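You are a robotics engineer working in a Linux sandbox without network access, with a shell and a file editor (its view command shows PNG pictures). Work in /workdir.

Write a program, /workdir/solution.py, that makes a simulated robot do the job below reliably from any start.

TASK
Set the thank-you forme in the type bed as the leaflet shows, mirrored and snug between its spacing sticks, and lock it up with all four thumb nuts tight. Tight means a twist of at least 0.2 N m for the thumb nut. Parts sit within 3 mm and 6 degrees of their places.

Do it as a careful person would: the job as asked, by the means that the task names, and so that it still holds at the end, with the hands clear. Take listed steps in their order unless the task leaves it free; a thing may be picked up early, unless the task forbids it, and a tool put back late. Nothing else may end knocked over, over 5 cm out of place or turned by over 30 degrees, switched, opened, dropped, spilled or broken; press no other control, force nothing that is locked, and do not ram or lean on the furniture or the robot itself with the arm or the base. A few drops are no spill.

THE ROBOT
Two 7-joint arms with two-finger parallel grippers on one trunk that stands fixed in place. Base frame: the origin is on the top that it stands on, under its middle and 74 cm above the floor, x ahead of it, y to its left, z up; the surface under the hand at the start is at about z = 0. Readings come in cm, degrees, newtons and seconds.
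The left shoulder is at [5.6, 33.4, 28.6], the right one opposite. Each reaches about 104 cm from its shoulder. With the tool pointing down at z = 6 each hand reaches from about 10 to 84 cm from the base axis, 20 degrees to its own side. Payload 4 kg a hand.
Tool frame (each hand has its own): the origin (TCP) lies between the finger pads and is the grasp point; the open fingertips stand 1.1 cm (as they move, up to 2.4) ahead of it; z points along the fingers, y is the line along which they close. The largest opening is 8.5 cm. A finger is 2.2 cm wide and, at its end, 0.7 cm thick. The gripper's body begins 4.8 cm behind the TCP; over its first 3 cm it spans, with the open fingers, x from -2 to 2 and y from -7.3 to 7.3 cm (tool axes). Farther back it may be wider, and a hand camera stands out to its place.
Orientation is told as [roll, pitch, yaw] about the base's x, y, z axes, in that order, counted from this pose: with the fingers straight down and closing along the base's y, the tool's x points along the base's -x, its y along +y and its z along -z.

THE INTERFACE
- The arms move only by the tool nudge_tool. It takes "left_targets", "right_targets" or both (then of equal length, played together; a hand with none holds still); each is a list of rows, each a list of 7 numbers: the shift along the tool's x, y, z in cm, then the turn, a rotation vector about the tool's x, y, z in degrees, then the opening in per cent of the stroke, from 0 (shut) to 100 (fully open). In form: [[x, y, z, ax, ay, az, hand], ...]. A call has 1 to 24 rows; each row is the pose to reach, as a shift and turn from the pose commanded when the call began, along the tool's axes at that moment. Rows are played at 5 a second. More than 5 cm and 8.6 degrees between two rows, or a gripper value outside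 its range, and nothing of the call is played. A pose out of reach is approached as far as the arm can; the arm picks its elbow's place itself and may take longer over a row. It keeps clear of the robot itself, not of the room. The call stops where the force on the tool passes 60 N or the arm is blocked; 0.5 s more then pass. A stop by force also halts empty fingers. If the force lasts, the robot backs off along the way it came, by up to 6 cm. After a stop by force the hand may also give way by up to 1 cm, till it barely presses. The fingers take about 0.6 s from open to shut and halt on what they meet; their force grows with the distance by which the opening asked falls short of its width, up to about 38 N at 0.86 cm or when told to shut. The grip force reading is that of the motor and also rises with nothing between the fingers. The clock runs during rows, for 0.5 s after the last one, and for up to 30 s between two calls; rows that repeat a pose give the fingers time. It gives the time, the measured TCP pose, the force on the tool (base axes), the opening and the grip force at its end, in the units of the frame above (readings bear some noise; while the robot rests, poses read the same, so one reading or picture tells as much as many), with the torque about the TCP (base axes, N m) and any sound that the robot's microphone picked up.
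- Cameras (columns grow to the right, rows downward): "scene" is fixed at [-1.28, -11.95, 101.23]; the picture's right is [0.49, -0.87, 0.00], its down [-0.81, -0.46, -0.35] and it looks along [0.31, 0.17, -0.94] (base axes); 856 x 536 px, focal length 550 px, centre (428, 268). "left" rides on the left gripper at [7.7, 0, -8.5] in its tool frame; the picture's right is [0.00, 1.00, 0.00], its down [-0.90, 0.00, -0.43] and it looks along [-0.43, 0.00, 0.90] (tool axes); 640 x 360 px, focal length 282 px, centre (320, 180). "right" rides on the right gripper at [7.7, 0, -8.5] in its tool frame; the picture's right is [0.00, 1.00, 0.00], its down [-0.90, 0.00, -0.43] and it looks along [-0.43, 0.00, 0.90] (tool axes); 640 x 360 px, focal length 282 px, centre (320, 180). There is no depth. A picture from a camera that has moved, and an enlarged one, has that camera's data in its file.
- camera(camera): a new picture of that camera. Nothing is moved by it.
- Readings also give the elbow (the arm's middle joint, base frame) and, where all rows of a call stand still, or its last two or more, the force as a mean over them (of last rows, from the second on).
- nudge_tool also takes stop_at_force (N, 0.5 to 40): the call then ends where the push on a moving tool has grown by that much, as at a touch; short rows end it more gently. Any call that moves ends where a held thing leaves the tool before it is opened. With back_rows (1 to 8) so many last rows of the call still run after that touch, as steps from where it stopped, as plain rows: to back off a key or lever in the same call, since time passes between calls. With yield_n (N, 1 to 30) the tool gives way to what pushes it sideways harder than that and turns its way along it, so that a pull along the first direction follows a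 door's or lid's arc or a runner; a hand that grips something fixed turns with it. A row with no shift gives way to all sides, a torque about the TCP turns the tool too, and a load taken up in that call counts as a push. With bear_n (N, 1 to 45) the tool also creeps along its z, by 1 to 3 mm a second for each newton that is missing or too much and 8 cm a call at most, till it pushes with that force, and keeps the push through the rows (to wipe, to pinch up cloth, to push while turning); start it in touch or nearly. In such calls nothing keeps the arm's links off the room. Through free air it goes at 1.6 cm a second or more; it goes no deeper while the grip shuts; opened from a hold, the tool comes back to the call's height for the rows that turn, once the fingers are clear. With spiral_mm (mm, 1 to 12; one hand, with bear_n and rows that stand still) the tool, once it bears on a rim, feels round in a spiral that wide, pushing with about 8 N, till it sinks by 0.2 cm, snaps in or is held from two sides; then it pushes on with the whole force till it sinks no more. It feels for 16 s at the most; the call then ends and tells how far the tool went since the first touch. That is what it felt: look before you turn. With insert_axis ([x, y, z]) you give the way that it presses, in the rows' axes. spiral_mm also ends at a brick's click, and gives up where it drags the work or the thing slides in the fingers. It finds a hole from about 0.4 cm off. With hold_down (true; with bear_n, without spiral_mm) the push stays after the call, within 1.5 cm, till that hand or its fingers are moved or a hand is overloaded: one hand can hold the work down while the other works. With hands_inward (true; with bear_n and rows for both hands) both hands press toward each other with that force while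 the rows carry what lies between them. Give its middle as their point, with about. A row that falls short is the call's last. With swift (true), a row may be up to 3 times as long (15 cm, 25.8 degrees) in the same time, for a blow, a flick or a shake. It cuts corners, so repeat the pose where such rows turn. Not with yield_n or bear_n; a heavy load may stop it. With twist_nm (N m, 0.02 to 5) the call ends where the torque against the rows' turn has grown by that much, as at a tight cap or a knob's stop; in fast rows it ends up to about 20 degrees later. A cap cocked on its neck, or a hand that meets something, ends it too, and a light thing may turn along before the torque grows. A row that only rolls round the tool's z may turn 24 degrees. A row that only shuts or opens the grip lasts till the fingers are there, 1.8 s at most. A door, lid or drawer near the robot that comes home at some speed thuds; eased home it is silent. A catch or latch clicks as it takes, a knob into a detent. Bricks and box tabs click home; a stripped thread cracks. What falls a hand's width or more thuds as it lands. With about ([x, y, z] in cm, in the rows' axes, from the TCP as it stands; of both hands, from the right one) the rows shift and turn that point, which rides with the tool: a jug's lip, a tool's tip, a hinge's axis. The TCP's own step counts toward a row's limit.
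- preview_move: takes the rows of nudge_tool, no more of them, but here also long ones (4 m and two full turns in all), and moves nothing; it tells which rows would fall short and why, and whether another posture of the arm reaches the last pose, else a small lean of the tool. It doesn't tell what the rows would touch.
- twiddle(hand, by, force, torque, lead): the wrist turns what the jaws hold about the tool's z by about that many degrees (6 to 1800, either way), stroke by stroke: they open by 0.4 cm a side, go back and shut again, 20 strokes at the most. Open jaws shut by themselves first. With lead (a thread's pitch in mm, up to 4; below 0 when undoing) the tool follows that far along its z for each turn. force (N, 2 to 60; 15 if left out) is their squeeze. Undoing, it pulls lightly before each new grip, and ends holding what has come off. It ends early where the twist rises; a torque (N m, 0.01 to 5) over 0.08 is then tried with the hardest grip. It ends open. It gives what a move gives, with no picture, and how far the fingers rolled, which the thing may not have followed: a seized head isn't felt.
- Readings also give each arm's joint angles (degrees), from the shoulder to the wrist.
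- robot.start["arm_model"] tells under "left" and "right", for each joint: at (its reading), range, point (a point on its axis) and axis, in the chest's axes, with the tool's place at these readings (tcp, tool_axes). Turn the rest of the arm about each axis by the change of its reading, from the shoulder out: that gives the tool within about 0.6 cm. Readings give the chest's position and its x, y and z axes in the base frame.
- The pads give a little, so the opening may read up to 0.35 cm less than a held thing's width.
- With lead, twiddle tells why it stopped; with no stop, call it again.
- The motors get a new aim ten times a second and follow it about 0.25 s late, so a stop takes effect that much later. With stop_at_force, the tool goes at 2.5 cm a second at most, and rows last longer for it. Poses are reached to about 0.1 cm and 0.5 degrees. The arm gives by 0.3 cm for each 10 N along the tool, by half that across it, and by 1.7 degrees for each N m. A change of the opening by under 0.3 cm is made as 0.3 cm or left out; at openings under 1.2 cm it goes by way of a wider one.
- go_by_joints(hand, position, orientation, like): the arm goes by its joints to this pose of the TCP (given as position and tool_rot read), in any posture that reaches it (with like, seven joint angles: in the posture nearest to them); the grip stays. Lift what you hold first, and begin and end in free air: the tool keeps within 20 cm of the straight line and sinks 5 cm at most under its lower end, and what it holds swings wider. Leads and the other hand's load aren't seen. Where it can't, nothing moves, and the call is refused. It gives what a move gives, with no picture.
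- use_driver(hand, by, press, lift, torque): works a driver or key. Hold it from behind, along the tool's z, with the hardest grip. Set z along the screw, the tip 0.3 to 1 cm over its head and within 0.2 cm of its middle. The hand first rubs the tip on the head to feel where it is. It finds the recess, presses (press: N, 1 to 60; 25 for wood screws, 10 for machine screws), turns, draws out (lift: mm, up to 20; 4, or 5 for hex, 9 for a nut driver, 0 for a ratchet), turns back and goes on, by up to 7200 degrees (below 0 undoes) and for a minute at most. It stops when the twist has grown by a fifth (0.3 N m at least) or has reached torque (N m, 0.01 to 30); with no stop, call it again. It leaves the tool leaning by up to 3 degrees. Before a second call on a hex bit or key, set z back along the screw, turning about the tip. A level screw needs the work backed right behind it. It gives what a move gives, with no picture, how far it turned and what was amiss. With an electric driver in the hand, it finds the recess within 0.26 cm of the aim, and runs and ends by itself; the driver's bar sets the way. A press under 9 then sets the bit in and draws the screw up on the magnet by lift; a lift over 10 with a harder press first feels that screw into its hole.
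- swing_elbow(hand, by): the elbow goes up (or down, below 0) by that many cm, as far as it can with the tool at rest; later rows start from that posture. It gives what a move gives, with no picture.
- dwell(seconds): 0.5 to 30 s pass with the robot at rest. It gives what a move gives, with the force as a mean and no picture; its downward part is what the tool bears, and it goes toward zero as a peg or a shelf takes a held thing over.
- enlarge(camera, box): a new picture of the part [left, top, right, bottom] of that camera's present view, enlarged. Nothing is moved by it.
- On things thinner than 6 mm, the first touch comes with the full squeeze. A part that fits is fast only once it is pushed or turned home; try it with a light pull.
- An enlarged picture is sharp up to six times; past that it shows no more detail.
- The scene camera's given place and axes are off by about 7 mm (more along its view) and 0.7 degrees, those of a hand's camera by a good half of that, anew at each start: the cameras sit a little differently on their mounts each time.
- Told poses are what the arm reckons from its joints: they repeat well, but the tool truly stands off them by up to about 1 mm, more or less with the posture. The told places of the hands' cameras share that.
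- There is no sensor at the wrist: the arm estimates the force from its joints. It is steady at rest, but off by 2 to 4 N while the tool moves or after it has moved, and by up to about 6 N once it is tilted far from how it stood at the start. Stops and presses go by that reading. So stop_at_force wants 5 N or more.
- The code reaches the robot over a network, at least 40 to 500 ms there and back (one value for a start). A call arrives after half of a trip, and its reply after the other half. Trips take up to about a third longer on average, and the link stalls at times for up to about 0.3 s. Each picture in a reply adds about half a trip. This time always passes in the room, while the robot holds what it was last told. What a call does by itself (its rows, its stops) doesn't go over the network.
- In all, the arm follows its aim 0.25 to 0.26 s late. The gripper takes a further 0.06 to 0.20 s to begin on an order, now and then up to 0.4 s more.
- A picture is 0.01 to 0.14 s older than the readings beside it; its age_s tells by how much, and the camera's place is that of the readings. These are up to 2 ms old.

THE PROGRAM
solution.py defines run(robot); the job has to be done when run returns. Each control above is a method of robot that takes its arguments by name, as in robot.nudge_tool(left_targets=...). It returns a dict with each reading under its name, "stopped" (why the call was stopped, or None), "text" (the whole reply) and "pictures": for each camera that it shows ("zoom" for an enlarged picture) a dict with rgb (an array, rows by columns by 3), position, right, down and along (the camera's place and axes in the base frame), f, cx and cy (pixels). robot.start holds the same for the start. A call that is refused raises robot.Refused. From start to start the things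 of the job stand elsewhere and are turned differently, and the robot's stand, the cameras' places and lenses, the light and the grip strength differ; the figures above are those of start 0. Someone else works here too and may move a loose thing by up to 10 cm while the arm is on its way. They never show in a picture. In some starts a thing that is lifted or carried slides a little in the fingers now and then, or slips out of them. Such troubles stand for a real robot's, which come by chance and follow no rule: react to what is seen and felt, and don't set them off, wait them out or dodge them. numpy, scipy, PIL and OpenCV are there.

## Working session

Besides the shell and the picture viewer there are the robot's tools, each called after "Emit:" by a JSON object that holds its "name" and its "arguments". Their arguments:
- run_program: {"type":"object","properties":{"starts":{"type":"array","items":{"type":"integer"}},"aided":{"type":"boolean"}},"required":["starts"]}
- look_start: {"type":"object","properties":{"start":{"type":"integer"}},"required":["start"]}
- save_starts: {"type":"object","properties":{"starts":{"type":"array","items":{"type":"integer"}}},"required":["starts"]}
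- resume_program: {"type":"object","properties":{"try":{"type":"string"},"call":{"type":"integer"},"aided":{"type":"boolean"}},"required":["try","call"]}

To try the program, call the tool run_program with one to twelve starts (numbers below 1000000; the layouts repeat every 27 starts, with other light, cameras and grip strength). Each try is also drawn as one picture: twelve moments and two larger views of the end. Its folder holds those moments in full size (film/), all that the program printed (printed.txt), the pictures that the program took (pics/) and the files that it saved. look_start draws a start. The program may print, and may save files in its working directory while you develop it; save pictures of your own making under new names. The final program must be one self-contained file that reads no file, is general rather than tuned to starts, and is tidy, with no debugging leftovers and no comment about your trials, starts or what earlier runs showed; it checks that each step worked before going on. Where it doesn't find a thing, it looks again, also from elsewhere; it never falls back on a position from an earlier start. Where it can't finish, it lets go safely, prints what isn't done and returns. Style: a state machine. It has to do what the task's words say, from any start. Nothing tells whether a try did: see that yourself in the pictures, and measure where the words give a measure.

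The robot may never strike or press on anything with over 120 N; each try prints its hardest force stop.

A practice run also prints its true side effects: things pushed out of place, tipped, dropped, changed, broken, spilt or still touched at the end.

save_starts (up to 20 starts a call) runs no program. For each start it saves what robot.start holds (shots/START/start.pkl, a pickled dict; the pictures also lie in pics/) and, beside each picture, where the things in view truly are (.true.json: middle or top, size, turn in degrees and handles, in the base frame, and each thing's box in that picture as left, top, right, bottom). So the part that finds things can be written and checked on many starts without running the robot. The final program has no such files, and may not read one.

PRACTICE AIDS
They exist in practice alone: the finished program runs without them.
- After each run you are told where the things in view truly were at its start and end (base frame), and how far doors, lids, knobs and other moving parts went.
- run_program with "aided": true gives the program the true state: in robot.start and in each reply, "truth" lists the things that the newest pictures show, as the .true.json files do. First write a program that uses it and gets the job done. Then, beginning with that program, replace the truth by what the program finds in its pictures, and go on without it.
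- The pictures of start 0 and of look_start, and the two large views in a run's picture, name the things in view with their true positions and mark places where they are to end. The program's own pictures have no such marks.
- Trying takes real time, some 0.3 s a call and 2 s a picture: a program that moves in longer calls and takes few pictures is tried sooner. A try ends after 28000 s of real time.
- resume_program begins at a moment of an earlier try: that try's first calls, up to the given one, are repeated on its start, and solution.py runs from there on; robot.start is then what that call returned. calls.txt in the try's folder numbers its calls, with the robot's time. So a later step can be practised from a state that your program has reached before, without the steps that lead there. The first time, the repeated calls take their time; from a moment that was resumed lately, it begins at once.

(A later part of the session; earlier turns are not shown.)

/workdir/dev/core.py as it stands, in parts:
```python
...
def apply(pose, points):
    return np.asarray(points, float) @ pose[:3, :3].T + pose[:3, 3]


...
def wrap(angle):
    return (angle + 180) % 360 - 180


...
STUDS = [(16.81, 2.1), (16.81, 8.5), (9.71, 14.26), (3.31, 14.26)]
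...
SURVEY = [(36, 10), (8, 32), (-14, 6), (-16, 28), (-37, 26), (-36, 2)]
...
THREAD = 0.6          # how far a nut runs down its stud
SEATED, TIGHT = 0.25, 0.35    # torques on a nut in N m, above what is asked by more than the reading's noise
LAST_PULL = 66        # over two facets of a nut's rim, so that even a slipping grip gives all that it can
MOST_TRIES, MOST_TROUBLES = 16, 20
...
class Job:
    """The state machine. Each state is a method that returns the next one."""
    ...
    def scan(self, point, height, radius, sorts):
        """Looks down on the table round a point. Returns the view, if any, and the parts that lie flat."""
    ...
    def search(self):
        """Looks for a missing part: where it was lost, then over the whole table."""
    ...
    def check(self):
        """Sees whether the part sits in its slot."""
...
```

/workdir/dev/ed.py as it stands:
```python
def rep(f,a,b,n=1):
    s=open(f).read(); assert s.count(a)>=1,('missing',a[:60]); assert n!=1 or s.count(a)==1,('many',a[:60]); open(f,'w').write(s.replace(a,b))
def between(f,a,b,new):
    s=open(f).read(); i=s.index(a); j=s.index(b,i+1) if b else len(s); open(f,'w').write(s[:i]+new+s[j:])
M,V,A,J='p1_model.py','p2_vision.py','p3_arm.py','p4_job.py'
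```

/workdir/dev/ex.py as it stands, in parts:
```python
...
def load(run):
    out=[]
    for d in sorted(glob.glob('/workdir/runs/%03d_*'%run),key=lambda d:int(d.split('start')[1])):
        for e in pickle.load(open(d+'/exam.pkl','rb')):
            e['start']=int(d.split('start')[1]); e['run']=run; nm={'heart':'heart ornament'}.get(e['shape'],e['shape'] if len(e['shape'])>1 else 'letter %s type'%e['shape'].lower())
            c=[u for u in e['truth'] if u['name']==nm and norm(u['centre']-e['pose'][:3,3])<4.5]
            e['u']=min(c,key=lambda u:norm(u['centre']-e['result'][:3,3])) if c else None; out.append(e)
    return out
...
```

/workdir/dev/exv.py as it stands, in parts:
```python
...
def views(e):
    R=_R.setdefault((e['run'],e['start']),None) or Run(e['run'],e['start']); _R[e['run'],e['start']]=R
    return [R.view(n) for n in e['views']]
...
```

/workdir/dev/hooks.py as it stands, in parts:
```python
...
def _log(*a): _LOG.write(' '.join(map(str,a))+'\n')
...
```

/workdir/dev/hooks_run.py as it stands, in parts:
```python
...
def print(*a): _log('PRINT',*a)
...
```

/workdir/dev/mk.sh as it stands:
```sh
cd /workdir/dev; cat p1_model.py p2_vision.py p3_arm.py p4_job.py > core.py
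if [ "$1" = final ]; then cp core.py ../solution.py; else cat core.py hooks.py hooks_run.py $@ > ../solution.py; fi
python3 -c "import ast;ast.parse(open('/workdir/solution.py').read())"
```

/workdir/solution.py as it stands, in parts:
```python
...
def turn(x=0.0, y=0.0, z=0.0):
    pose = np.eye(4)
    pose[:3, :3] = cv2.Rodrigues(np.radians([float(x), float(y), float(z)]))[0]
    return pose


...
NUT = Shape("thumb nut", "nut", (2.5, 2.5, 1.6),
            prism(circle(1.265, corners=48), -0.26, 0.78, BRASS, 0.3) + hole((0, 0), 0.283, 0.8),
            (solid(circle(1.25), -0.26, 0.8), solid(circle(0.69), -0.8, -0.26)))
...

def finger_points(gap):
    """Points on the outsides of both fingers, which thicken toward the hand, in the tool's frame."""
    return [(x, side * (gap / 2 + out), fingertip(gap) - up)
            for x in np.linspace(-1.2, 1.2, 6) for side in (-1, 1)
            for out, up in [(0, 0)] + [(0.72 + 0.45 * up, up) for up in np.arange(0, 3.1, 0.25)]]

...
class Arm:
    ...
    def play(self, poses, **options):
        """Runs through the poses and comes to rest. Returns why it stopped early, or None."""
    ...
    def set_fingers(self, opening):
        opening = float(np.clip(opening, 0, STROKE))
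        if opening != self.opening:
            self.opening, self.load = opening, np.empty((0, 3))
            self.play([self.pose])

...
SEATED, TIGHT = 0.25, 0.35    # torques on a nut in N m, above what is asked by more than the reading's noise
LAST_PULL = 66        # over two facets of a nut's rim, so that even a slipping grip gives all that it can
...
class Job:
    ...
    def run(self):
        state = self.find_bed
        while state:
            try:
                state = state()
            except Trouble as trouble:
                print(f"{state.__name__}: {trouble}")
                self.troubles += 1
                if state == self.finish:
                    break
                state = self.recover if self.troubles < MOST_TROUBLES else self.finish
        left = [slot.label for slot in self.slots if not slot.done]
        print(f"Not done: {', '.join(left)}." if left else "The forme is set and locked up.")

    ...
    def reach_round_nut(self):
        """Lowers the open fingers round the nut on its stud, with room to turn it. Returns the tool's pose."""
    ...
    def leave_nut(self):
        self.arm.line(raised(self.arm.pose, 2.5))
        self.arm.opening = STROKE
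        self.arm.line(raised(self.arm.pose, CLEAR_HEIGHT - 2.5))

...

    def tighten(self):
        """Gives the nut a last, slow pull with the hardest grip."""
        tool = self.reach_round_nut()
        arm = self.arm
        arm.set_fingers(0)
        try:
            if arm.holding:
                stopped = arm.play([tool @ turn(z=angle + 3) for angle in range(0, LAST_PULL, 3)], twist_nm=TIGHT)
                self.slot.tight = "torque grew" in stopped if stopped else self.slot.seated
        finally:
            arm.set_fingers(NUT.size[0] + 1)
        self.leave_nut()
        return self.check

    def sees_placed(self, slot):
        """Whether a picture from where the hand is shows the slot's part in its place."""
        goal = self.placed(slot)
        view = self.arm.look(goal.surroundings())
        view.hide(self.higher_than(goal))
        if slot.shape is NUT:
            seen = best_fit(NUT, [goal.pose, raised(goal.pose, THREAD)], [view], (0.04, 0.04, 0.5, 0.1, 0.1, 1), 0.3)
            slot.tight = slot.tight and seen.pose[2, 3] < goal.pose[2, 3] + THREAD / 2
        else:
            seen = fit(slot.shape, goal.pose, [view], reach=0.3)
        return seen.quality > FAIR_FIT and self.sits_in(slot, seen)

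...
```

```bash
cd /workdir/dev; cat > e7.py <<'EOF'
from ed import *
rep(M,"\n\n\n\ndef finger_points","\n\n\ndef finger_points")
for f in (M,V,A):
    s=open(f).read().strip('\n'); open(f,'w').write(s+'\n\n\n')
between(J,"    def tighten(self","    def sees_placed",'''    def tighten(self):
        """Gives the nut a last, slow pull with the hardest grip."""
        tool = self.reach_round_nut()
        arm = self.arm
        try:
            arm.set_fingers(0)
            if arm.holding:
                stopped = arm.play([tool @ turn(z=angle + 3) for angle in range(0, LAST_PULL, 3)], twist_nm=TIGHT)
                self.slot.tight = "torque grew" in stopped if stopped else self.slot.seated
        finally:
            arm.set_fingers(NUT.size[0] + 1)
        self.leave_nut()
        return self.check

''')
rep(J,"            except Trouble as trouble:\n","            except (Trouble, ValueError, cv2.error) as trouble:\n")
EOF
python3 e7.py; sh mk.sh; mkdir -p old19; cp p?_*.py old19/; python3 dry.py 3 | cut -c1-150; tail -5 ../solution.py
```

```text
3 [6, 6] rows 3415 minc 0.7@2069 up 0.21@257 t29 park [35.0, -28.0] ick:r5 bar:l25>25 nut:l30>30 nut:l10>10 nut:l15>15
    try: job.run()
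    except Exception: _log(_tb.format_exc())
    if job.bed is not None: _log('BED',job.bed[0,3],job.bed[1,3],heading(job.bed[:,0]))
    _log('END real %.0f'%(_time.time()-_T0))
    _dump()
```

Emit:
{"name": "run_program", "arguments": {"starts": [27,28,29,30,31,32,33,34,35,36,37,38], "aided": true}}

```text
start 27: the program ran to its end; ended at 1986 s after 687 calls; force stops 0; side effects: none; picture: runs/019_start27/film.png
truly, at the start (base frame, cm): spacing stick middle [21.5, -13.6, 0.7], turned -115.0 degrees; letter t type middle [33.3, 30.8, 1.7], turned -89.0 degrees; letter h type middle [40.1, 42.9, 1.7], turned 91.0 degrees; letter a type middle [26.4, 24.7, 1.7], turned -86.0 degrees; letter n type middle [26.2, 36.7, 1.7], turned -89.0 degrees; letter k type middle [40.4, 24.9, 1.7], turned 89.0 degrees; spacing stick middle [29.6, -19.1, 0.7], turned -78.0 degrees; heart ornament middle [33.1, 42.8, 1.7], turned -93.0 degrees; letter y type middle [40.2, 36.9, 1.7], turned -89.0 degrees; letter o type middle [26.3, 30.7, 1.7], turned -87.0 degrees; letter u type middle [33.4, 24.8, 1.7], turned 91.0 degrees; heart ornament middle [26.1, 42.7, 1.7], turned 95.0 degrees; spacing stick middle [39.3, -14.9, 0.7], turned -105.0 degrees; lock bar middle [50.0, -9.5, 0.7], turned 177.0 degrees; lock bar middle [50.8, -23.1, 0.7], turned 60.0 degrees; thumb nut middle [34.6, -30.6, 0.8], turned -46.0 degrees
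truly, at the end (base frame, cm): spacing stick middle [36.9, 2.9, 1.7], turned -90.0 degrees; letter h type middle [43.8, 0.1, 2.2], turned -90.0 degrees; letter a type middle [43.8, 2.9, 2.2], turned -90.0 degrees; letter n type middle [43.8, 5.5, 2.2], turned -90.0 degrees; letter k type middle [43.8, 8.1, 2.2], turned -90.0 degrees; spacing stick middle [41.5, 2.9, 1.7], turned -90.0 degrees; letter y type middle [39.2, 0.1, 2.2], turned -90.0 degrees; letter o type middle [39.2, 2.7, 2.2], turned -90.0 degrees; letter u type middle [39.2, 5.6, 2.2], turned -90.0 degrees; heart ornament middle [39.2, 8.3, 2.2], turned -90.0 degrees; spacing stick middle [46.1, 2.9, 1.7], turned -90.0 degrees; lock bar middle [41.5, 12.0, 1.7], turned 180.0 degrees; lock bar middle [33.6, 3.0, 1.7], turned -90.0 degrees; thumb nut middle [38.2, 13.2, 3.1], turned -33.0 degrees; thumb nut middle [32.4, 6.2, 3.1], turned -18.0 degrees; thumb nut middle [44.6, 13.2, 3.1], turned -61.0 degrees

start 28: the program ran to its end; ended at 1770 s after 696 calls; force stops 0; side effects: none; picture: runs/019_start28/film.png
truly, at the start (base frame, cm): spacing stick middle [13.9, 10.9, 0.7], turned -136.0 degrees; letter t type middle [54.2, 36.8, 1.7], turned -145.0 degrees; letter h type middle [68.0, 38.0, 1.7], turned 35.0 degrees; letter a type middle [45.2, 39.1, 1.7], turned -142.0 degrees; letter n type middle [55.1, 46.0, 1.7], turned -145.0 degrees; letter k type middle [53.2, 27.7, 1.7], turned 33.0 degrees; spacing stick middle [15.3, 8.0, 0.7], turned -135.0 degrees; heart ornament middle [64.0, 43.7, 1.7], turned -149.0 degrees; letter y type middle [63.1, 34.5, 1.7], turned -145.0 degrees; letter o type middle [50.1, 42.6, 1.7], turned -143.0 degrees; letter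 u type middle [49.2, 33.4, 1.7], turned 35.0 degrees; heart ornament middle [60.0, 49.5, 1.7], turned 39.0 degrees; spacing stick middle [28.0, -3.5, 0.7], turned 62.0 degrees; lock bar middle [21.6, 27.9, 0.7], turned 100.0 degrees; lock bar middle [8.7, 20.3, 0.7], turned -142.0 degrees; thumb nut middle [2.3, 8.3, 0.8], turned -172.0 degrees
truly, at the end (base frame, cm): spacing stick middle [35.2, 18.4, 1.7], turned -135.0 degrees; letter t type middle [36.3, 9.8, 2.2], turned -135.0 degrees; letter h type middle [38.1, 11.6, 2.2], turned -135.0 degrees; letter a type middle [40.0, 13.5, 2.2], turned -135.0 degrees; letter n type middle [41.9, 15.3, 2.2], turned -135.0 degrees; letter k type middle [43.7, 17.2, 2.2], turned -135.0 degrees; spacing stick middle [38.4, 15.2, 1.7], turned -135.0 degrees; heart ornament middle [33.0, 13.0, 2.2], turned -135.0 degrees; letter y type middle [34.8, 14.8, 2.2], turned -135.0 degrees; letter o type middle [36.7, 16.6, 2.2], turned -135.0 degrees; letter u type middle [38.7, 18.6, 2.2], turned -135.0 degrees; heart ornament middle [40.6, 20.6, 2.2], turned -135.0 degrees; spacing stick middle [41.7, 11.9, 1.7], turned 45.0 degrees; lock bar middle [44.8, 21.7, 1.7], turned 135.0 degrees; lock bar middle [32.8, 20.7, 1.7], turned -135.0 degrees; thumb nut middle [34.3, 23.8, 3.1], turned -153.0 degrees

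start 29: the program ran to its end; ended at 1813 s after 674 calls; force stops 0; side effects: none; picture: runs/019_start29/film.png
truly, at the start (base frame, cm): spacing stick middle [22.4, 24.1, 0.7], turned -103.0 degrees; letter t type middle [55.5, 46.0, 1.7], turned -114.0 degrees; letter h type middle [66.7, 54.2, 1.7], turned 66.0 degrees; letter a type middle [46.7, 43.4, 1.7], turned -111.0 degrees; letter n type middle [51.5, 54.4, 1.7], turned -114.0 degrees; letter k type middle [59.5, 37.7, 1.7], turned 64.0 degrees; spacing stick middle [15.1, 8.3, 0.7], turned -145.0 degrees; heart ornament middle [60.3, 57.0, 1.7], turned -118.0 degrees; letter y type middle [64.3, 48.7, 1.7], turned -114.0 degrees; letter o type middle [49.1, 48.9, 1.7], turned -112.0 degrees; letter u type middle [53.1, 40.6, 1.7], turned 66.0 degrees; heart ornament middle [53.9, 59.8, 1.7], turned 70.0 degrees; spacing stick middle [22.0, 8.4, 0.7], turned -137.0 degrees; lock bar middle [30.4, 4.9, 0.7], turned 121.0 degrees; lock bar middle [4.2, -9.5, 0.7], turned -131.0 degrees; thumb nut middle [12.7, -1.3, 0.8], turned -163.0 degrees
truly, at the end (base frame, cm): spacing stick middle [42.0, 18.7, 1.7], turned -135.0 degrees; letter t type middle [39.8, 13.3, 2.2], turned -135.0 degrees; letter h type middle [41.6, 15.1, 2.2], turned -135.0 degrees; letter a type middle [43.6, 17.1, 2.2], turned -135.0 degrees; letter n type middle [45.4, 18.9, 2.2], turned -135.0 degrees; letter k type middle [47.2, 20.7, 2.2], turned -135.0 degrees; spacing stick middle [38.7, 22.0, 1.7], turned -135.0 degrees; heart ornament middle [44.1, 24.1, 2.2], turned -135.0 degrees; letter y type middle [38.3, 18.3, 2.2], turned -135.0 degrees; letter o type middle [40.2, 20.2, 2.2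], turned -135.0 degrees; letter u type middle [42.2, 22.2, 2.2], turned -135.0 degrees; heart ornament middle [36.5, 16.5, 2.2], turned -135.0 degrees; spacing stick middle [45.2, 15.5, 1.7], turned 45.0 degrees; lock bar middle [48.3, 25.2, 1.7], turned 135.0 degrees; lock bar middle [36.4, 24.3, 1.7], turned -135.0 degrees; thumb nut middle [37.8, 27.4, 3.1], turned -61.0 degrees

start 30: the program ran to its end; ended at 1844 s after 675 calls; force stops 0; side effects: none; picture: runs/019_start30/film.png
truly, at the start (base frame, cm): spacing stick middle [11.9, 19.3, 0.7], turned -136.0 degrees; letter t type middle [59.7, 49.7, 1.7], turned -161.0 degrees; letter h type middle [73.3, 46.9, 1.7], turned 19.0 degrees; letter a type middle [51.7, 54.4, 1.7], turned -158.0 degrees; letter n type middle [63.1, 58.3, 1.7], turned -161.0 degrees; letter k type middle [56.2, 41.2, 1.7], turned 17.0 degrees; spacing stick middle [15.7, 17.3, 0.7], turned -124.0 degrees; heart ornament middle [71.0, 53.6, 1.7], turned -165.0 degrees; letter y type middle [67.6, 45.0, 1.7], turned -161.0 degrees; letter o type middle [57.4, 56.3, 1.7], turned -159.0 degrees; letter u type middle [54.0, 47.8, 1.7], turned 19.0 degrees; heart ornament middle [68.8, 60.2, 1.7], turned 23.0 degrees; spacing stick middle [27.7, 13.3, 0.7], turned -117.0 degrees; lock bar middle [21.1, 39.7, 0.7], turned -24.0 degrees; lock bar middle [18.2, -10.4, 0.7], turned -17.0 degrees; thumb nut middle [5.4, 19.2, 0.8], turned -135.0 degrees
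truly, at the end (base frame, cm): spacing stick middle [38.7, 29.0, 1.7], turned 45.0 degrees; letter t type middle [39.8, 20.3, 2.2], turned -135.0 degrees; letter h type middle [41.6, 22.2, 2.2], turned -135.0 degrees; letter a type middle [43.6, 24.1, 2.2], turned -135.0 degrees; letter n type middle [45.4, 26.0, 2.2], turned -135.0 degrees; letter k type middle [47.2, 27.8, 2.2], turned -135.0 degrees; spacing stick middle [42.0, 25.8, 1.7], turned -135.0 degrees; heart ornament middle [36.5, 23.5, 2.2], turned -135.0 degrees; letter y type middle [38.3, 25.4, 2.2], turned -135.0 degrees; letter o type middle [40.2, 27.2, 2.2], turned -135.0 degrees; letter u type middle [42.2, 29.2, 2.2], turned -135.0 degrees; heart ornament middle [44.1, 31.2, 2.2], turned -135.0 degrees; spacing stick middle [45.2, 22.5, 1.7], turned -135.0 degrees; lock bar middle [48.4, 32.2, 1.7], turned 135.0 degrees; lock bar middle [36.4, 31.3, 1.7], turned -135.0 degrees; thumb nut middle [46.9, 35.3, 3.1], turned -106.0 degrees

start 31: the program ran to its end; ended at 2041 s after 713 calls; force stops 0; side effects: none; picture: runs/019_start31/film.png
truly, at the start (base frame, cm): spacing stick middle [19.2, -20.8, 0.7], turned -83.0 degrees; letter t type middle [28.6, 28.5, 1.7], turned -91.0 degrees; letter h type middle [35.9, 40.4, 1.7], turned 89.0 degrees; letter a type middle [21.5, 22.7, 1.7], turned -88.0 degrees; letter n type middle [21.8, 34.7, 1.7], turned -91.0 degrees; letter k type middle [35.5, 22.4, 1.7], turned 87.0 degrees; spacing stick middle [24.7, -23.1, 0.7], turned -81.0 degrees; heart ornament middle [28.9, 40.5, 1.7], turned -95.0 degrees; letter y type middle [35.8, 34.4, 1.7], turned -91.0 degrees; letter o type middle [21.6, 28.7,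 1.7], turned -89.0 degrees; letter u type middle [28.5, 22.6, 1.7], turned 89.0 degrees; heart ornament middle [21.9, 40.7, 1.7], turned 93.0 degrees; spacing stick middle [32.7, -19.3, 0.7], turned 124.0 degrees; lock bar middle [9.0, -18.1, 0.7], turned -106.0 degrees; lock bar middle [54.9, -38.8, 0.7], turned 8.0 degrees; thumb nut middle [31.4, -41.4, 0.8], turned -98.0 degrees
truly, at the end (base frame, cm): spacing stick middle [31.8, -2.1, 1.7], turned -90.0 degrees; letter t type middle [38.7, -7.4, 2.2], turned -90.0 degrees; letter h type middle [38.7, -4.8, 2.2], turned -90.0 degrees; letter a type middle [38.7, -2.1, 2.2], turned -90.0 degrees; letter n type middle [38.7, 0.5, 2.2], turned -90.0 degrees; letter k type middle [38.7, 3.1, 2.2], turned -90.0 degrees; spacing stick middle [36.4, -2.1, 1.7], turned -90.0 degrees; heart ornament middle [34.1, -7.5, 2.2], turned -90.0 degrees; letter y type middle [34.1, -5.0, 2.2], turned -90.0 degrees; letter o type middle [34.1, -2.3, 2.2], turned -90.0 degrees; letter u type middle [34.1, 0.5, 2.2], turned -90.0 degrees; heart ornament middle [34.1, 3.3, 2.2], turned -90.0 degrees; spacing stick middle [41.0, -2.1, 1.7], turned 90.0 degrees; lock bar middle [36.4, 7.0, 1.7], turned -180.0 degrees; lock bar middle [28.5, -2.0, 1.7], turned -90.0 degrees; thumb nut middle [27.4, -5.3, 3.1], turned -45.0 degrees

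start 32: the program ran to its end; ended at 1789 s after 679 calls; force stops 0; side effects: none; picture: runs/019_start32/film.png
truly, at the start (base frame, cm): spacing stick middle [21.5, 20.7, 0.7], turned -121.0 degrees; letter t type middle [58.7, 51.2, 1.7], turned -155.0 degrees; letter h type middle [72.5, 49.9, 1.7], turned 25.0 degrees; letter a type middle [50.3, 55.0, 1.7], turned -152.0 degrees; letter n type middle [61.2, 60.0, 1.7], turned -155.0 degrees; letter k type middle [56.2, 42.3, 1.7], turned 23.0 degrees; spacing stick middle [21.3, 14.2, 0.7], turned -135.0 degrees; heart ornament middle [69.5, 56.2, 1.7], turned -159.0 degrees; letter y type middle [67.0, 47.4, 1.7], turned -155.0 degrees; letter o type middle [55.7, 57.5, 1.7], turned -153.0 degrees; letter u type middle [53.2, 48.6, 1.7], turned 25.0 degrees; heart ornament middle [66.6, 62.6, 1.7], turned 29.0 degrees; spacing stick middle [26.8, 12.1, 0.7], turned -136.0 degrees; lock bar middle [29.2, 32.0, 0.7], turned -129.0 degrees; lock bar middle [19.0, -14.9, 0.7], turned 147.0 degrees; thumb nut middle [27.1, 5.4, 0.8], turned -124.0 degrees
truly, at the end (base frame, cm): spacing stick middle [45.5, 22.2, 1.7], turned -135.0 degrees; letter t type middle [43.4, 16.8, 2.2], turned -135.0 degrees; letter h type middle [45.2, 18.6, 2.2], turned -135.0 degrees; letter a type middle [47.1, 20.6, 2.2], turned -135.0 degrees; letter n type middle [48.9, 22.4, 2.2], turned -135.0 degrees; letter k type middle [50.7, 24.2, 2.2], turned -135.0 degrees; spacing stick middle [42.2, 25.5, 1.7], turned -135.0 degrees; heart ornament middle [40.0, 20.0, 2.2], turned -135.0 degrees; letter y type middle [41.8, 21.8, 2.2], turned -135.0 degrees; letter o type middle [43.7, 23.7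, 2.2], turned -135.0 degrees; letter u type middle [45.7, 25.7, 2.2], turned -135.0 degrees; heart ornament middle [47.6, 27.6, 2.2], turned -135.0 degrees; spacing stick middle [48.8, 19.0, 1.7], turned -135.0 degrees; lock bar middle [51.9, 28.7, 1.7], turned 135.0 degrees; lock bar middle [40.0, 27.8, 1.7], turned -135.0 degrees; thumb nut middle [55.0, 27.3, 3.1], turned -32.0 degrees

start 33: the program ran to its end; ended at 1825 s after 688 calls; force stops 0; side effects: none; picture: runs/019_start33/film.png
truly, at the start (base frame, cm): spacing stick middle [17.5, 17.2, 0.7], turned -106.0 degrees; letter t type middle [53.6, 44.9, 1.7], turned -135.0 degrees; letter h type middle [67.0, 48.6, 1.7], turned 45.0 degrees; letter a type middle [44.4, 45.6, 1.7], turned -132.0 degrees; letter n type middle [52.9, 54.1, 1.7], turned -135.0 degrees; letter k type middle [54.4, 35.7, 1.7], turned 43.0 degrees; spacing stick middle [23.9, 12.2, 0.7], turned -150.0 degrees; heart ornament middle [62.1, 53.5, 1.7], turned -139.0 degrees; letter y type middle [62.8, 44.3, 1.7], turned -135.0 degrees; letter o type middle [48.6, 49.8, 1.7], turned -133.0 degrees; letter u type middle [49.4, 40.7, 1.7], turned 45.0 degrees; heart ornament middle [57.1, 58.4, 1.7], turned 49.0 degrees; spacing stick middle [30.0, 5.0, 0.7], turned 58.0 degrees; lock bar middle [25.8, 31.2, 0.7], turned 75.0 degrees; lock bar middle [36.9, -6.5, 0.7], turned -95.0 degrees; thumb nut middle [8.7, 10.4, 0.8], turned -135.0 degrees
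truly, at the end (base frame, cm): spacing stick middle [42.3, 18.4, 1.7], turned -135.0 degrees; letter h type middle [45.2, 11.6, 2.2], turned -135.0 degrees; letter a type middle [47.1, 13.5, 2.2], turned -135.0 degrees; letter n type middle [49.0, 15.4, 2.2], turned -135.0 degrees; letter k type middle [50.8, 17.2, 2.2], turned -135.0 degrees; spacing stick middle [45.5, 15.2, 1.7], turned -135.0 degrees; letter y type middle [41.9, 14.8, 2.2], turned -135.0 degrees; letter o type middle [43.7, 16.7, 2.2], turned -135.0 degrees; letter u type middle [45.7, 18.7, 2.2], turned -135.0 degrees; heart ornament middle [47.7, 20.6, 2.2], turned -135.0 degrees; spacing stick middle [48.8, 11.9, 1.7], turned -135.0 degrees; lock bar middle [51.9, 21.7, 1.7], turned 135.0 degrees; lock bar middle [40.0, 20.8, 1.7], turned -135.0 degrees; thumb nut middle [41.4, 23.8, 3.1], turned -132.0 degrees; thumb nut middle [36.8, 19.3, 3.1], turned 176.0 degrees; thumb nut middle [55.0, 20.2, 3.1], turned -48.0 degrees

start 34: the program ran to its end; ended at 1927 s after 807 calls; force stops 0; side effects: none; picture: runs/019_start34/film.png
truly, at the start (base frame, cm): spacing stick middle [24.4, 26.4, 0.7], turned -127.0 degrees; letter t type middle [68.3, 43.7, 1.7], turned -127.0 degrees; letter h type middle [81.1, 49.1, 1.7], turned 53.0 degrees; letter a type middle [59.1, 43.1, 1.7], turned -124.0 degrees; letter n type middle [66.4, 52.7, 1.7], turned -127.0 degrees; letter k type middle [70.3, 34.7, 1.7], turned 51.0 degrees; spacing stick middle [24.9, 18.7, 0.7], turned -131.0 degrees; heart ornament middle [75.6, 53.3, 1.7], turned -131.0 degrees; letter y type middle [77.5, 44.3, 1.7], turned -127.0 degrees; letter o type middle [62.7, 47.9, 1.7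], turned -125.0 degrees; letter u type middle [64.7, 38.9, 1.7], turned 53.0 degrees; heart ornament middle [70.0, 57.5, 1.7], turned 57.0 degrees; spacing stick middle [30.3, 14.4, 0.7], turned -131.0 degrees; lock bar middle [41.7, 12.4, 0.7], turned -70.0 degrees; lock bar middle [36.8, -2.7, 0.7], turned 34.0 degrees; thumb nut middle [17.2, 25.6, 0.8], turned -129.0 degrees
truly, at the end (base frame, cm): spacing stick middle [49.0, 25.8, 1.7], turned -135.0 degrees; letter t type middle [46.9, 20.3, 2.2], turned -135.0 degrees; letter h type middle [48.7, 22.2, 2.2], turned -135.0 degrees; letter a type middle [50.6, 24.1, 2.2], turned -135.0 degrees; letter n type middle [52.5, 25.9, 2.2], turned -135.0 degrees; letter k type middle [54.3, 27.8, 2.2], turned -135.0 degrees; spacing stick middle [45.7, 29.0, 1.7], turned -135.0 degrees; heart ornament middle [51.2, 31.2, 2.2], turned -135.0 degrees; letter y type middle [45.4, 25.3, 2.2], turned -135.0 degrees; letter o type middle [47.3, 27.2, 2.2], turned -135.0 degrees; letter u type middle [49.2, 29.2, 2.2], turned -135.0 degrees; heart ornament middle [43.6, 23.5, 2.2], turned -135.0 degrees; spacing stick middle [52.3, 22.5, 1.7], turned -135.0 degrees; lock bar middle [55.4, 32.3, 1.7], turned 135.0 degrees; lock bar middle [43.4, 31.4, 1.7], turned -135.0 degrees; thumb nut middle [58.5, 30.8, 3.1], turned 29.0 degrees

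start 35: the program ran to its end; ended at 1930 s after 744 calls; force stops 0; side effects: none; picture: runs/019_start35/film.png
truly, at the start (base frame, cm): spacing stick middle [12.7, -12.0, 0.7], turned -97.0 degrees; letter t type middle [35.4, 28.0, 1.7], turned -70.0 degrees; letter h type middle [37.9, 41.6, 1.7], turned 110.0 degrees; letter a type middle [30.8, 19.9, 1.7], turned -67.0 degrees; letter n type middle [26.8, 31.2, 1.7], turned -70.0 degrees; letter k type middle [44.0, 24.7, 1.7], turned 108.0 degrees; spacing stick middle [23.3, -19.4, 0.7], turned -83.0 degrees; heart ornament middle [31.3, 39.3, 1.7], turned -74.0 degrees; letter y type middle [39.9, 36.0, 1.7], turned -70.0 degrees; letter o type middle [28.8, 25.6, 1.7], turned -68.0 degrees; letter u type middle [37.4, 22.3, 1.7], turned 110.0 degrees; heart ornament middle [24.7, 36.9, 1.7], turned 114.0 degrees; spacing stick middle [28.1, -25.3, 0.7], turned -80.0 degrees; lock bar middle [37.9, -18.8, 0.7], turned -131.0 degrees; lock bar middle [0.0, -15.4, 0.7], turned 119.0 degrees; thumb nut middle [22.3, -36.3, 0.8], turned -52.0 degrees
truly, at the end (base frame, cm): spacing stick middle [31.8, -2.1, 1.7], turned -90.0 degrees; letter t type middle [38.7, -7.4, 2.2], turned -90.0 degrees; letter h type middle [38.7, -4.8, 2.2], turned -90.0 degrees; letter a type middle [38.7, -2.1, 2.2], turned -90.0 degrees; letter n type middle [38.7, 0.5, 2.2], turned -90.0 degrees; letter k type middle [38.7, 3.1, 2.2], turned -90.0 degrees; spacing stick middle [41.0, -2.1, 1.7], turned -90.0 degrees; heart ornament middle [34.1, 3.3, 2.2], turned -90.0 degrees; letter y type middle [34.1, -4.9, 2.2], turned -90.0 degrees; letter o type middle [34.1, -2.3, 2.2], turned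 -90.0 degrees; letter u type middle [34.1, 0.6, 2.2], turned -90.0 degrees; heart ornament middle [34.1, -7.5, 2.2], turned -90.0 degrees; spacing stick middle [36.4, -2.1, 1.7], turned -90.0 degrees; lock bar middle [36.4, 7.0, 1.7], turned 180.0 degrees; lock bar middle [28.6, -2.1, 1.7], turned -90.0 degrees; thumb nut middle [27.4, 1.1, 3.1], turned -144.0 degrees

start 36: the program ran to its end; ended at 1849 s after 706 calls; force stops 0; side effects: none; picture: runs/019_start36/film.png
truly, at the start (base frame, cm): spacing stick middle [28.5, 30.0, 0.7], turned -160.0 degrees; letter t type middle [67.6, 41.5, 1.7], turned -136.0 degrees; letter h type middle [81.1, 44.9, 1.7], turned 44.0 degrees; letter a type middle [58.4, 42.3, 1.7], turned -133.0 degrees; letter n type middle [67.0, 50.7, 1.7], turned -136.0 degrees; letter k type middle [68.2, 32.3, 1.7], turned 42.0 degrees; spacing stick middle [30.3, 21.0, 0.7], turned -134.0 degrees; heart ornament middle [76.2, 49.9, 1.7], turned -140.0 degrees; letter y type middle [76.8, 40.7, 1.7], turned -136.0 degrees; letter o type middle [62.7, 46.5, 1.7], turned -134.0 degrees; letter u type middle [63.3, 37.3, 1.7], turned 44.0 degrees; heart ornament middle [71.3, 54.9, 1.7], turned 48.0 degrees; spacing stick middle [29.5, 12.2, 0.7], turned -156.0 degrees; lock bar middle [44.9, 8.8, 0.7], turned 152.0 degrees; lock bar middle [41.5, -0.7, 0.7], turned -52.0 degrees; thumb nut middle [17.8, 7.0, 0.8], turned 155.0 degrees
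truly, at the end (base frame, cm): spacing stick middle [49.3, 25.5, 1.7], turned -135.0 degrees; letter t type middle [50.4, 16.8, 2.2], turned -135.0 degrees; letter h type middle [52.2, 18.6, 2.2], turned -135.0 degrees; letter a type middle [54.2, 20.6, 2.2], turned -135.0 degrees; letter n type middle [56.1, 22.5, 2.2], turned -135.0 degrees; letter k type middle [57.9, 24.3, 2.2], turned -135.0 degrees; spacing stick middle [55.8, 19.0, 1.7], turned -135.0 degrees; heart ornament middle [47.1, 20.0, 2.2], turned -135.0 degrees; letter y type middle [48.9, 21.8, 2.2], turned -135.0 degrees; letter o type middle [50.8, 23.7, 2.2], turned -135.0 degrees; letter u type middle [52.8, 25.7, 2.2], turned -135.0 degrees; heart ornament middle [54.7, 27.6, 2.2], turned -135.0 degrees; spacing stick middle [52.6, 22.2, 1.7], turned -135.0 degrees; lock bar middle [58.9, 28.8, 1.7], turned 135.0 degrees; lock bar middle [47.0, 27.8, 1.7], turned -135.0 degrees; thumb nut middle [43.9, 26.4, 3.1], turned -116.0 degrees

start 37: the program ran to its end; ended at 1827 s after 653 calls; force stops 0; side effects: none; picture: runs/019_start37/film.png
truly, at the start (base frame, cm): spacing stick middle [19.6, 29.9, 0.7], turned -97.0 degrees; letter t type middle [64.4, 47.4, 1.7], turned -164.0 degrees; letter h type middle [77.9, 44.0, 1.7], turned 16.0 degrees; letter a type middle [56.7, 52.4, 1.7], turned -161.0 degrees; letter n type middle [68.2, 55.8, 1.7], turned -164.0 degrees; letter k type middle [60.6, 39.0, 1.7], turned 14.0 degrees; spacing stick middle [20.4, 13.9, 0.7], turned -167.0 degrees; heart ornament middle [75.9, 50.7, 1.7], turned -168.0 degrees; letter y type middle [72.1, 42.3, 1.7], turned -164.0 degrees; letter o type middle [62.4,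 54.1, 1.7], turned -162.0 degrees; letter u type middle [58.6, 45.7, 1.7], turned 16.0 degrees; heart ornament middle [74.0, 57.4, 1.7], turned 20.0 degrees; spacing stick middle [24.5, 7.0, 0.7], turned -127.0 degrees; lock bar middle [40.5, 6.1, 0.7], turned -8.0 degrees; lock bar middle [26.8, -19.4, 0.7], turned 40.0 degrees; thumb nut middle [11.1, 0.4, 0.8], turned -88.0 degrees
truly, at the end (base frame, cm): spacing stick middle [45.8, 22.0, 1.7], turned -135.0 degrees; letter t type middle [46.9, 13.3, 2.2], turned -135.0 degrees; letter h type middle [48.7, 15.1, 2.2], turned -135.0 degrees; letter a type middle [50.7, 17.1, 2.2], turned -135.0 degrees; letter n type middle [52.5, 18.9, 2.2], turned -135.0 degrees; letter k type middle [54.3, 20.7, 2.2], turned -135.0 degrees; spacing stick middle [49.0, 18.7, 1.7], turned 45.0 degrees; heart ornament middle [43.6, 16.5, 2.2], turned -135.0 degrees; letter y type middle [45.4, 18.3, 2.2], turned -135.0 degrees; letter o type middle [47.3, 20.2, 2.2], turned -135.0 degrees; letter u type middle [49.3, 22.2, 2.2], turned -135.0 degrees; heart ornament middle [51.2, 24.1, 2.2], turned -135.0 degrees; spacing stick middle [52.3, 15.5, 1.7], turned 45.0 degrees; lock bar middle [55.4, 25.2, 1.7], turned 135.0 degrees; lock bar middle [43.5, 24.3, 1.7], turned -135.0 degrees; thumb nut middle [40.4, 22.8, 3.1], turned -111.0 degrees

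start 38: the program ran to its end; ended at 1935 s after 716 calls; force stops 0; side effects: none; picture: runs/019_start38/film.png
truly, at the start (base frame, cm): spacing stick middle [16.6, 18.1, 0.7], turned -175.0 degrees; letter t type middle [51.9, 42.9, 1.7], turned -154.0 degrees; letter h type middle [65.7, 42.0, 1.7], turned 26.0 degrees; letter a type middle [43.4, 46.5, 1.7], turned -151.0 degrees; letter n type middle [54.1, 51.9, 1.7], turned -154.0 degrees; letter k type middle [49.6, 34.0, 1.7], turned 24.0 degrees; spacing stick middle [17.2, 5.9, 0.7], turned -153.0 degrees; heart ornament middle [62.6, 48.3, 1.7], turned -158.0 degrees; letter y type middle [60.3, 39.3, 1.7], turned -154.0 degrees; letter o type middle [48.7, 49.2, 1.7], turned -152.0 degrees; letter u type middle [46.5, 40.3, 1.7], turned 26.0 degrees; heart ornament middle [59.5, 54.6, 1.7], turned 30.0 degrees; spacing stick middle [23.9, 3.2, 0.7], turned -126.0 degrees; lock bar middle [29.8, -2.8, 0.7], turned -156.0 degrees; lock bar middle [6.2, -18.2, 0.7], turned 137.0 degrees; thumb nut middle [7.7, -8.4, 0.8], turned 144.0 degrees
truly, at the end (base frame, cm): spacing stick middle [38.7, 14.9, 1.7], turned 45.0 degrees; letter t type middle [39.8, 6.2, 2.2], turned -135.0 degrees; letter h type middle [41.6, 8.0, 2.2], turned -135.0 degrees; letter a type middle [43.6, 10.0, 2.2], turned -135.0 degrees; letter n type middle [45.4, 11.8, 2.2], turned -135.0 degrees; letter k type middle [47.2, 13.6, 2.2], turned -135.0 degrees; spacing stick middle [42.0, 11.6, 1.7], turned -135.0 degrees; heart ornament middle [36.5, 9.4, 2.2], turned -135.0 degrees; letter y type middle [38.3, 11.2, 2.2], turned -135.0 degrees; letter o type middle [40.2, 13.1, 2.2], turned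 -135.0 degrees; letter u type middle [42.2, 15.1, 2.2], turned -135.0 degrees; heart ornament middle [44.1, 17.0, 2.2], turned -135.0 degrees; spacing stick middle [45.2, 8.4, 1.7], turned -135.0 degrees; lock bar middle [48.3, 18.0, 1.7], turned 135.0 degrees; lock bar middle [36.4, 17.2, 1.7], turned -135.0 degrees; thumb nut middle [37.8, 20.3, 3.1], turned 167.0 degrees
```

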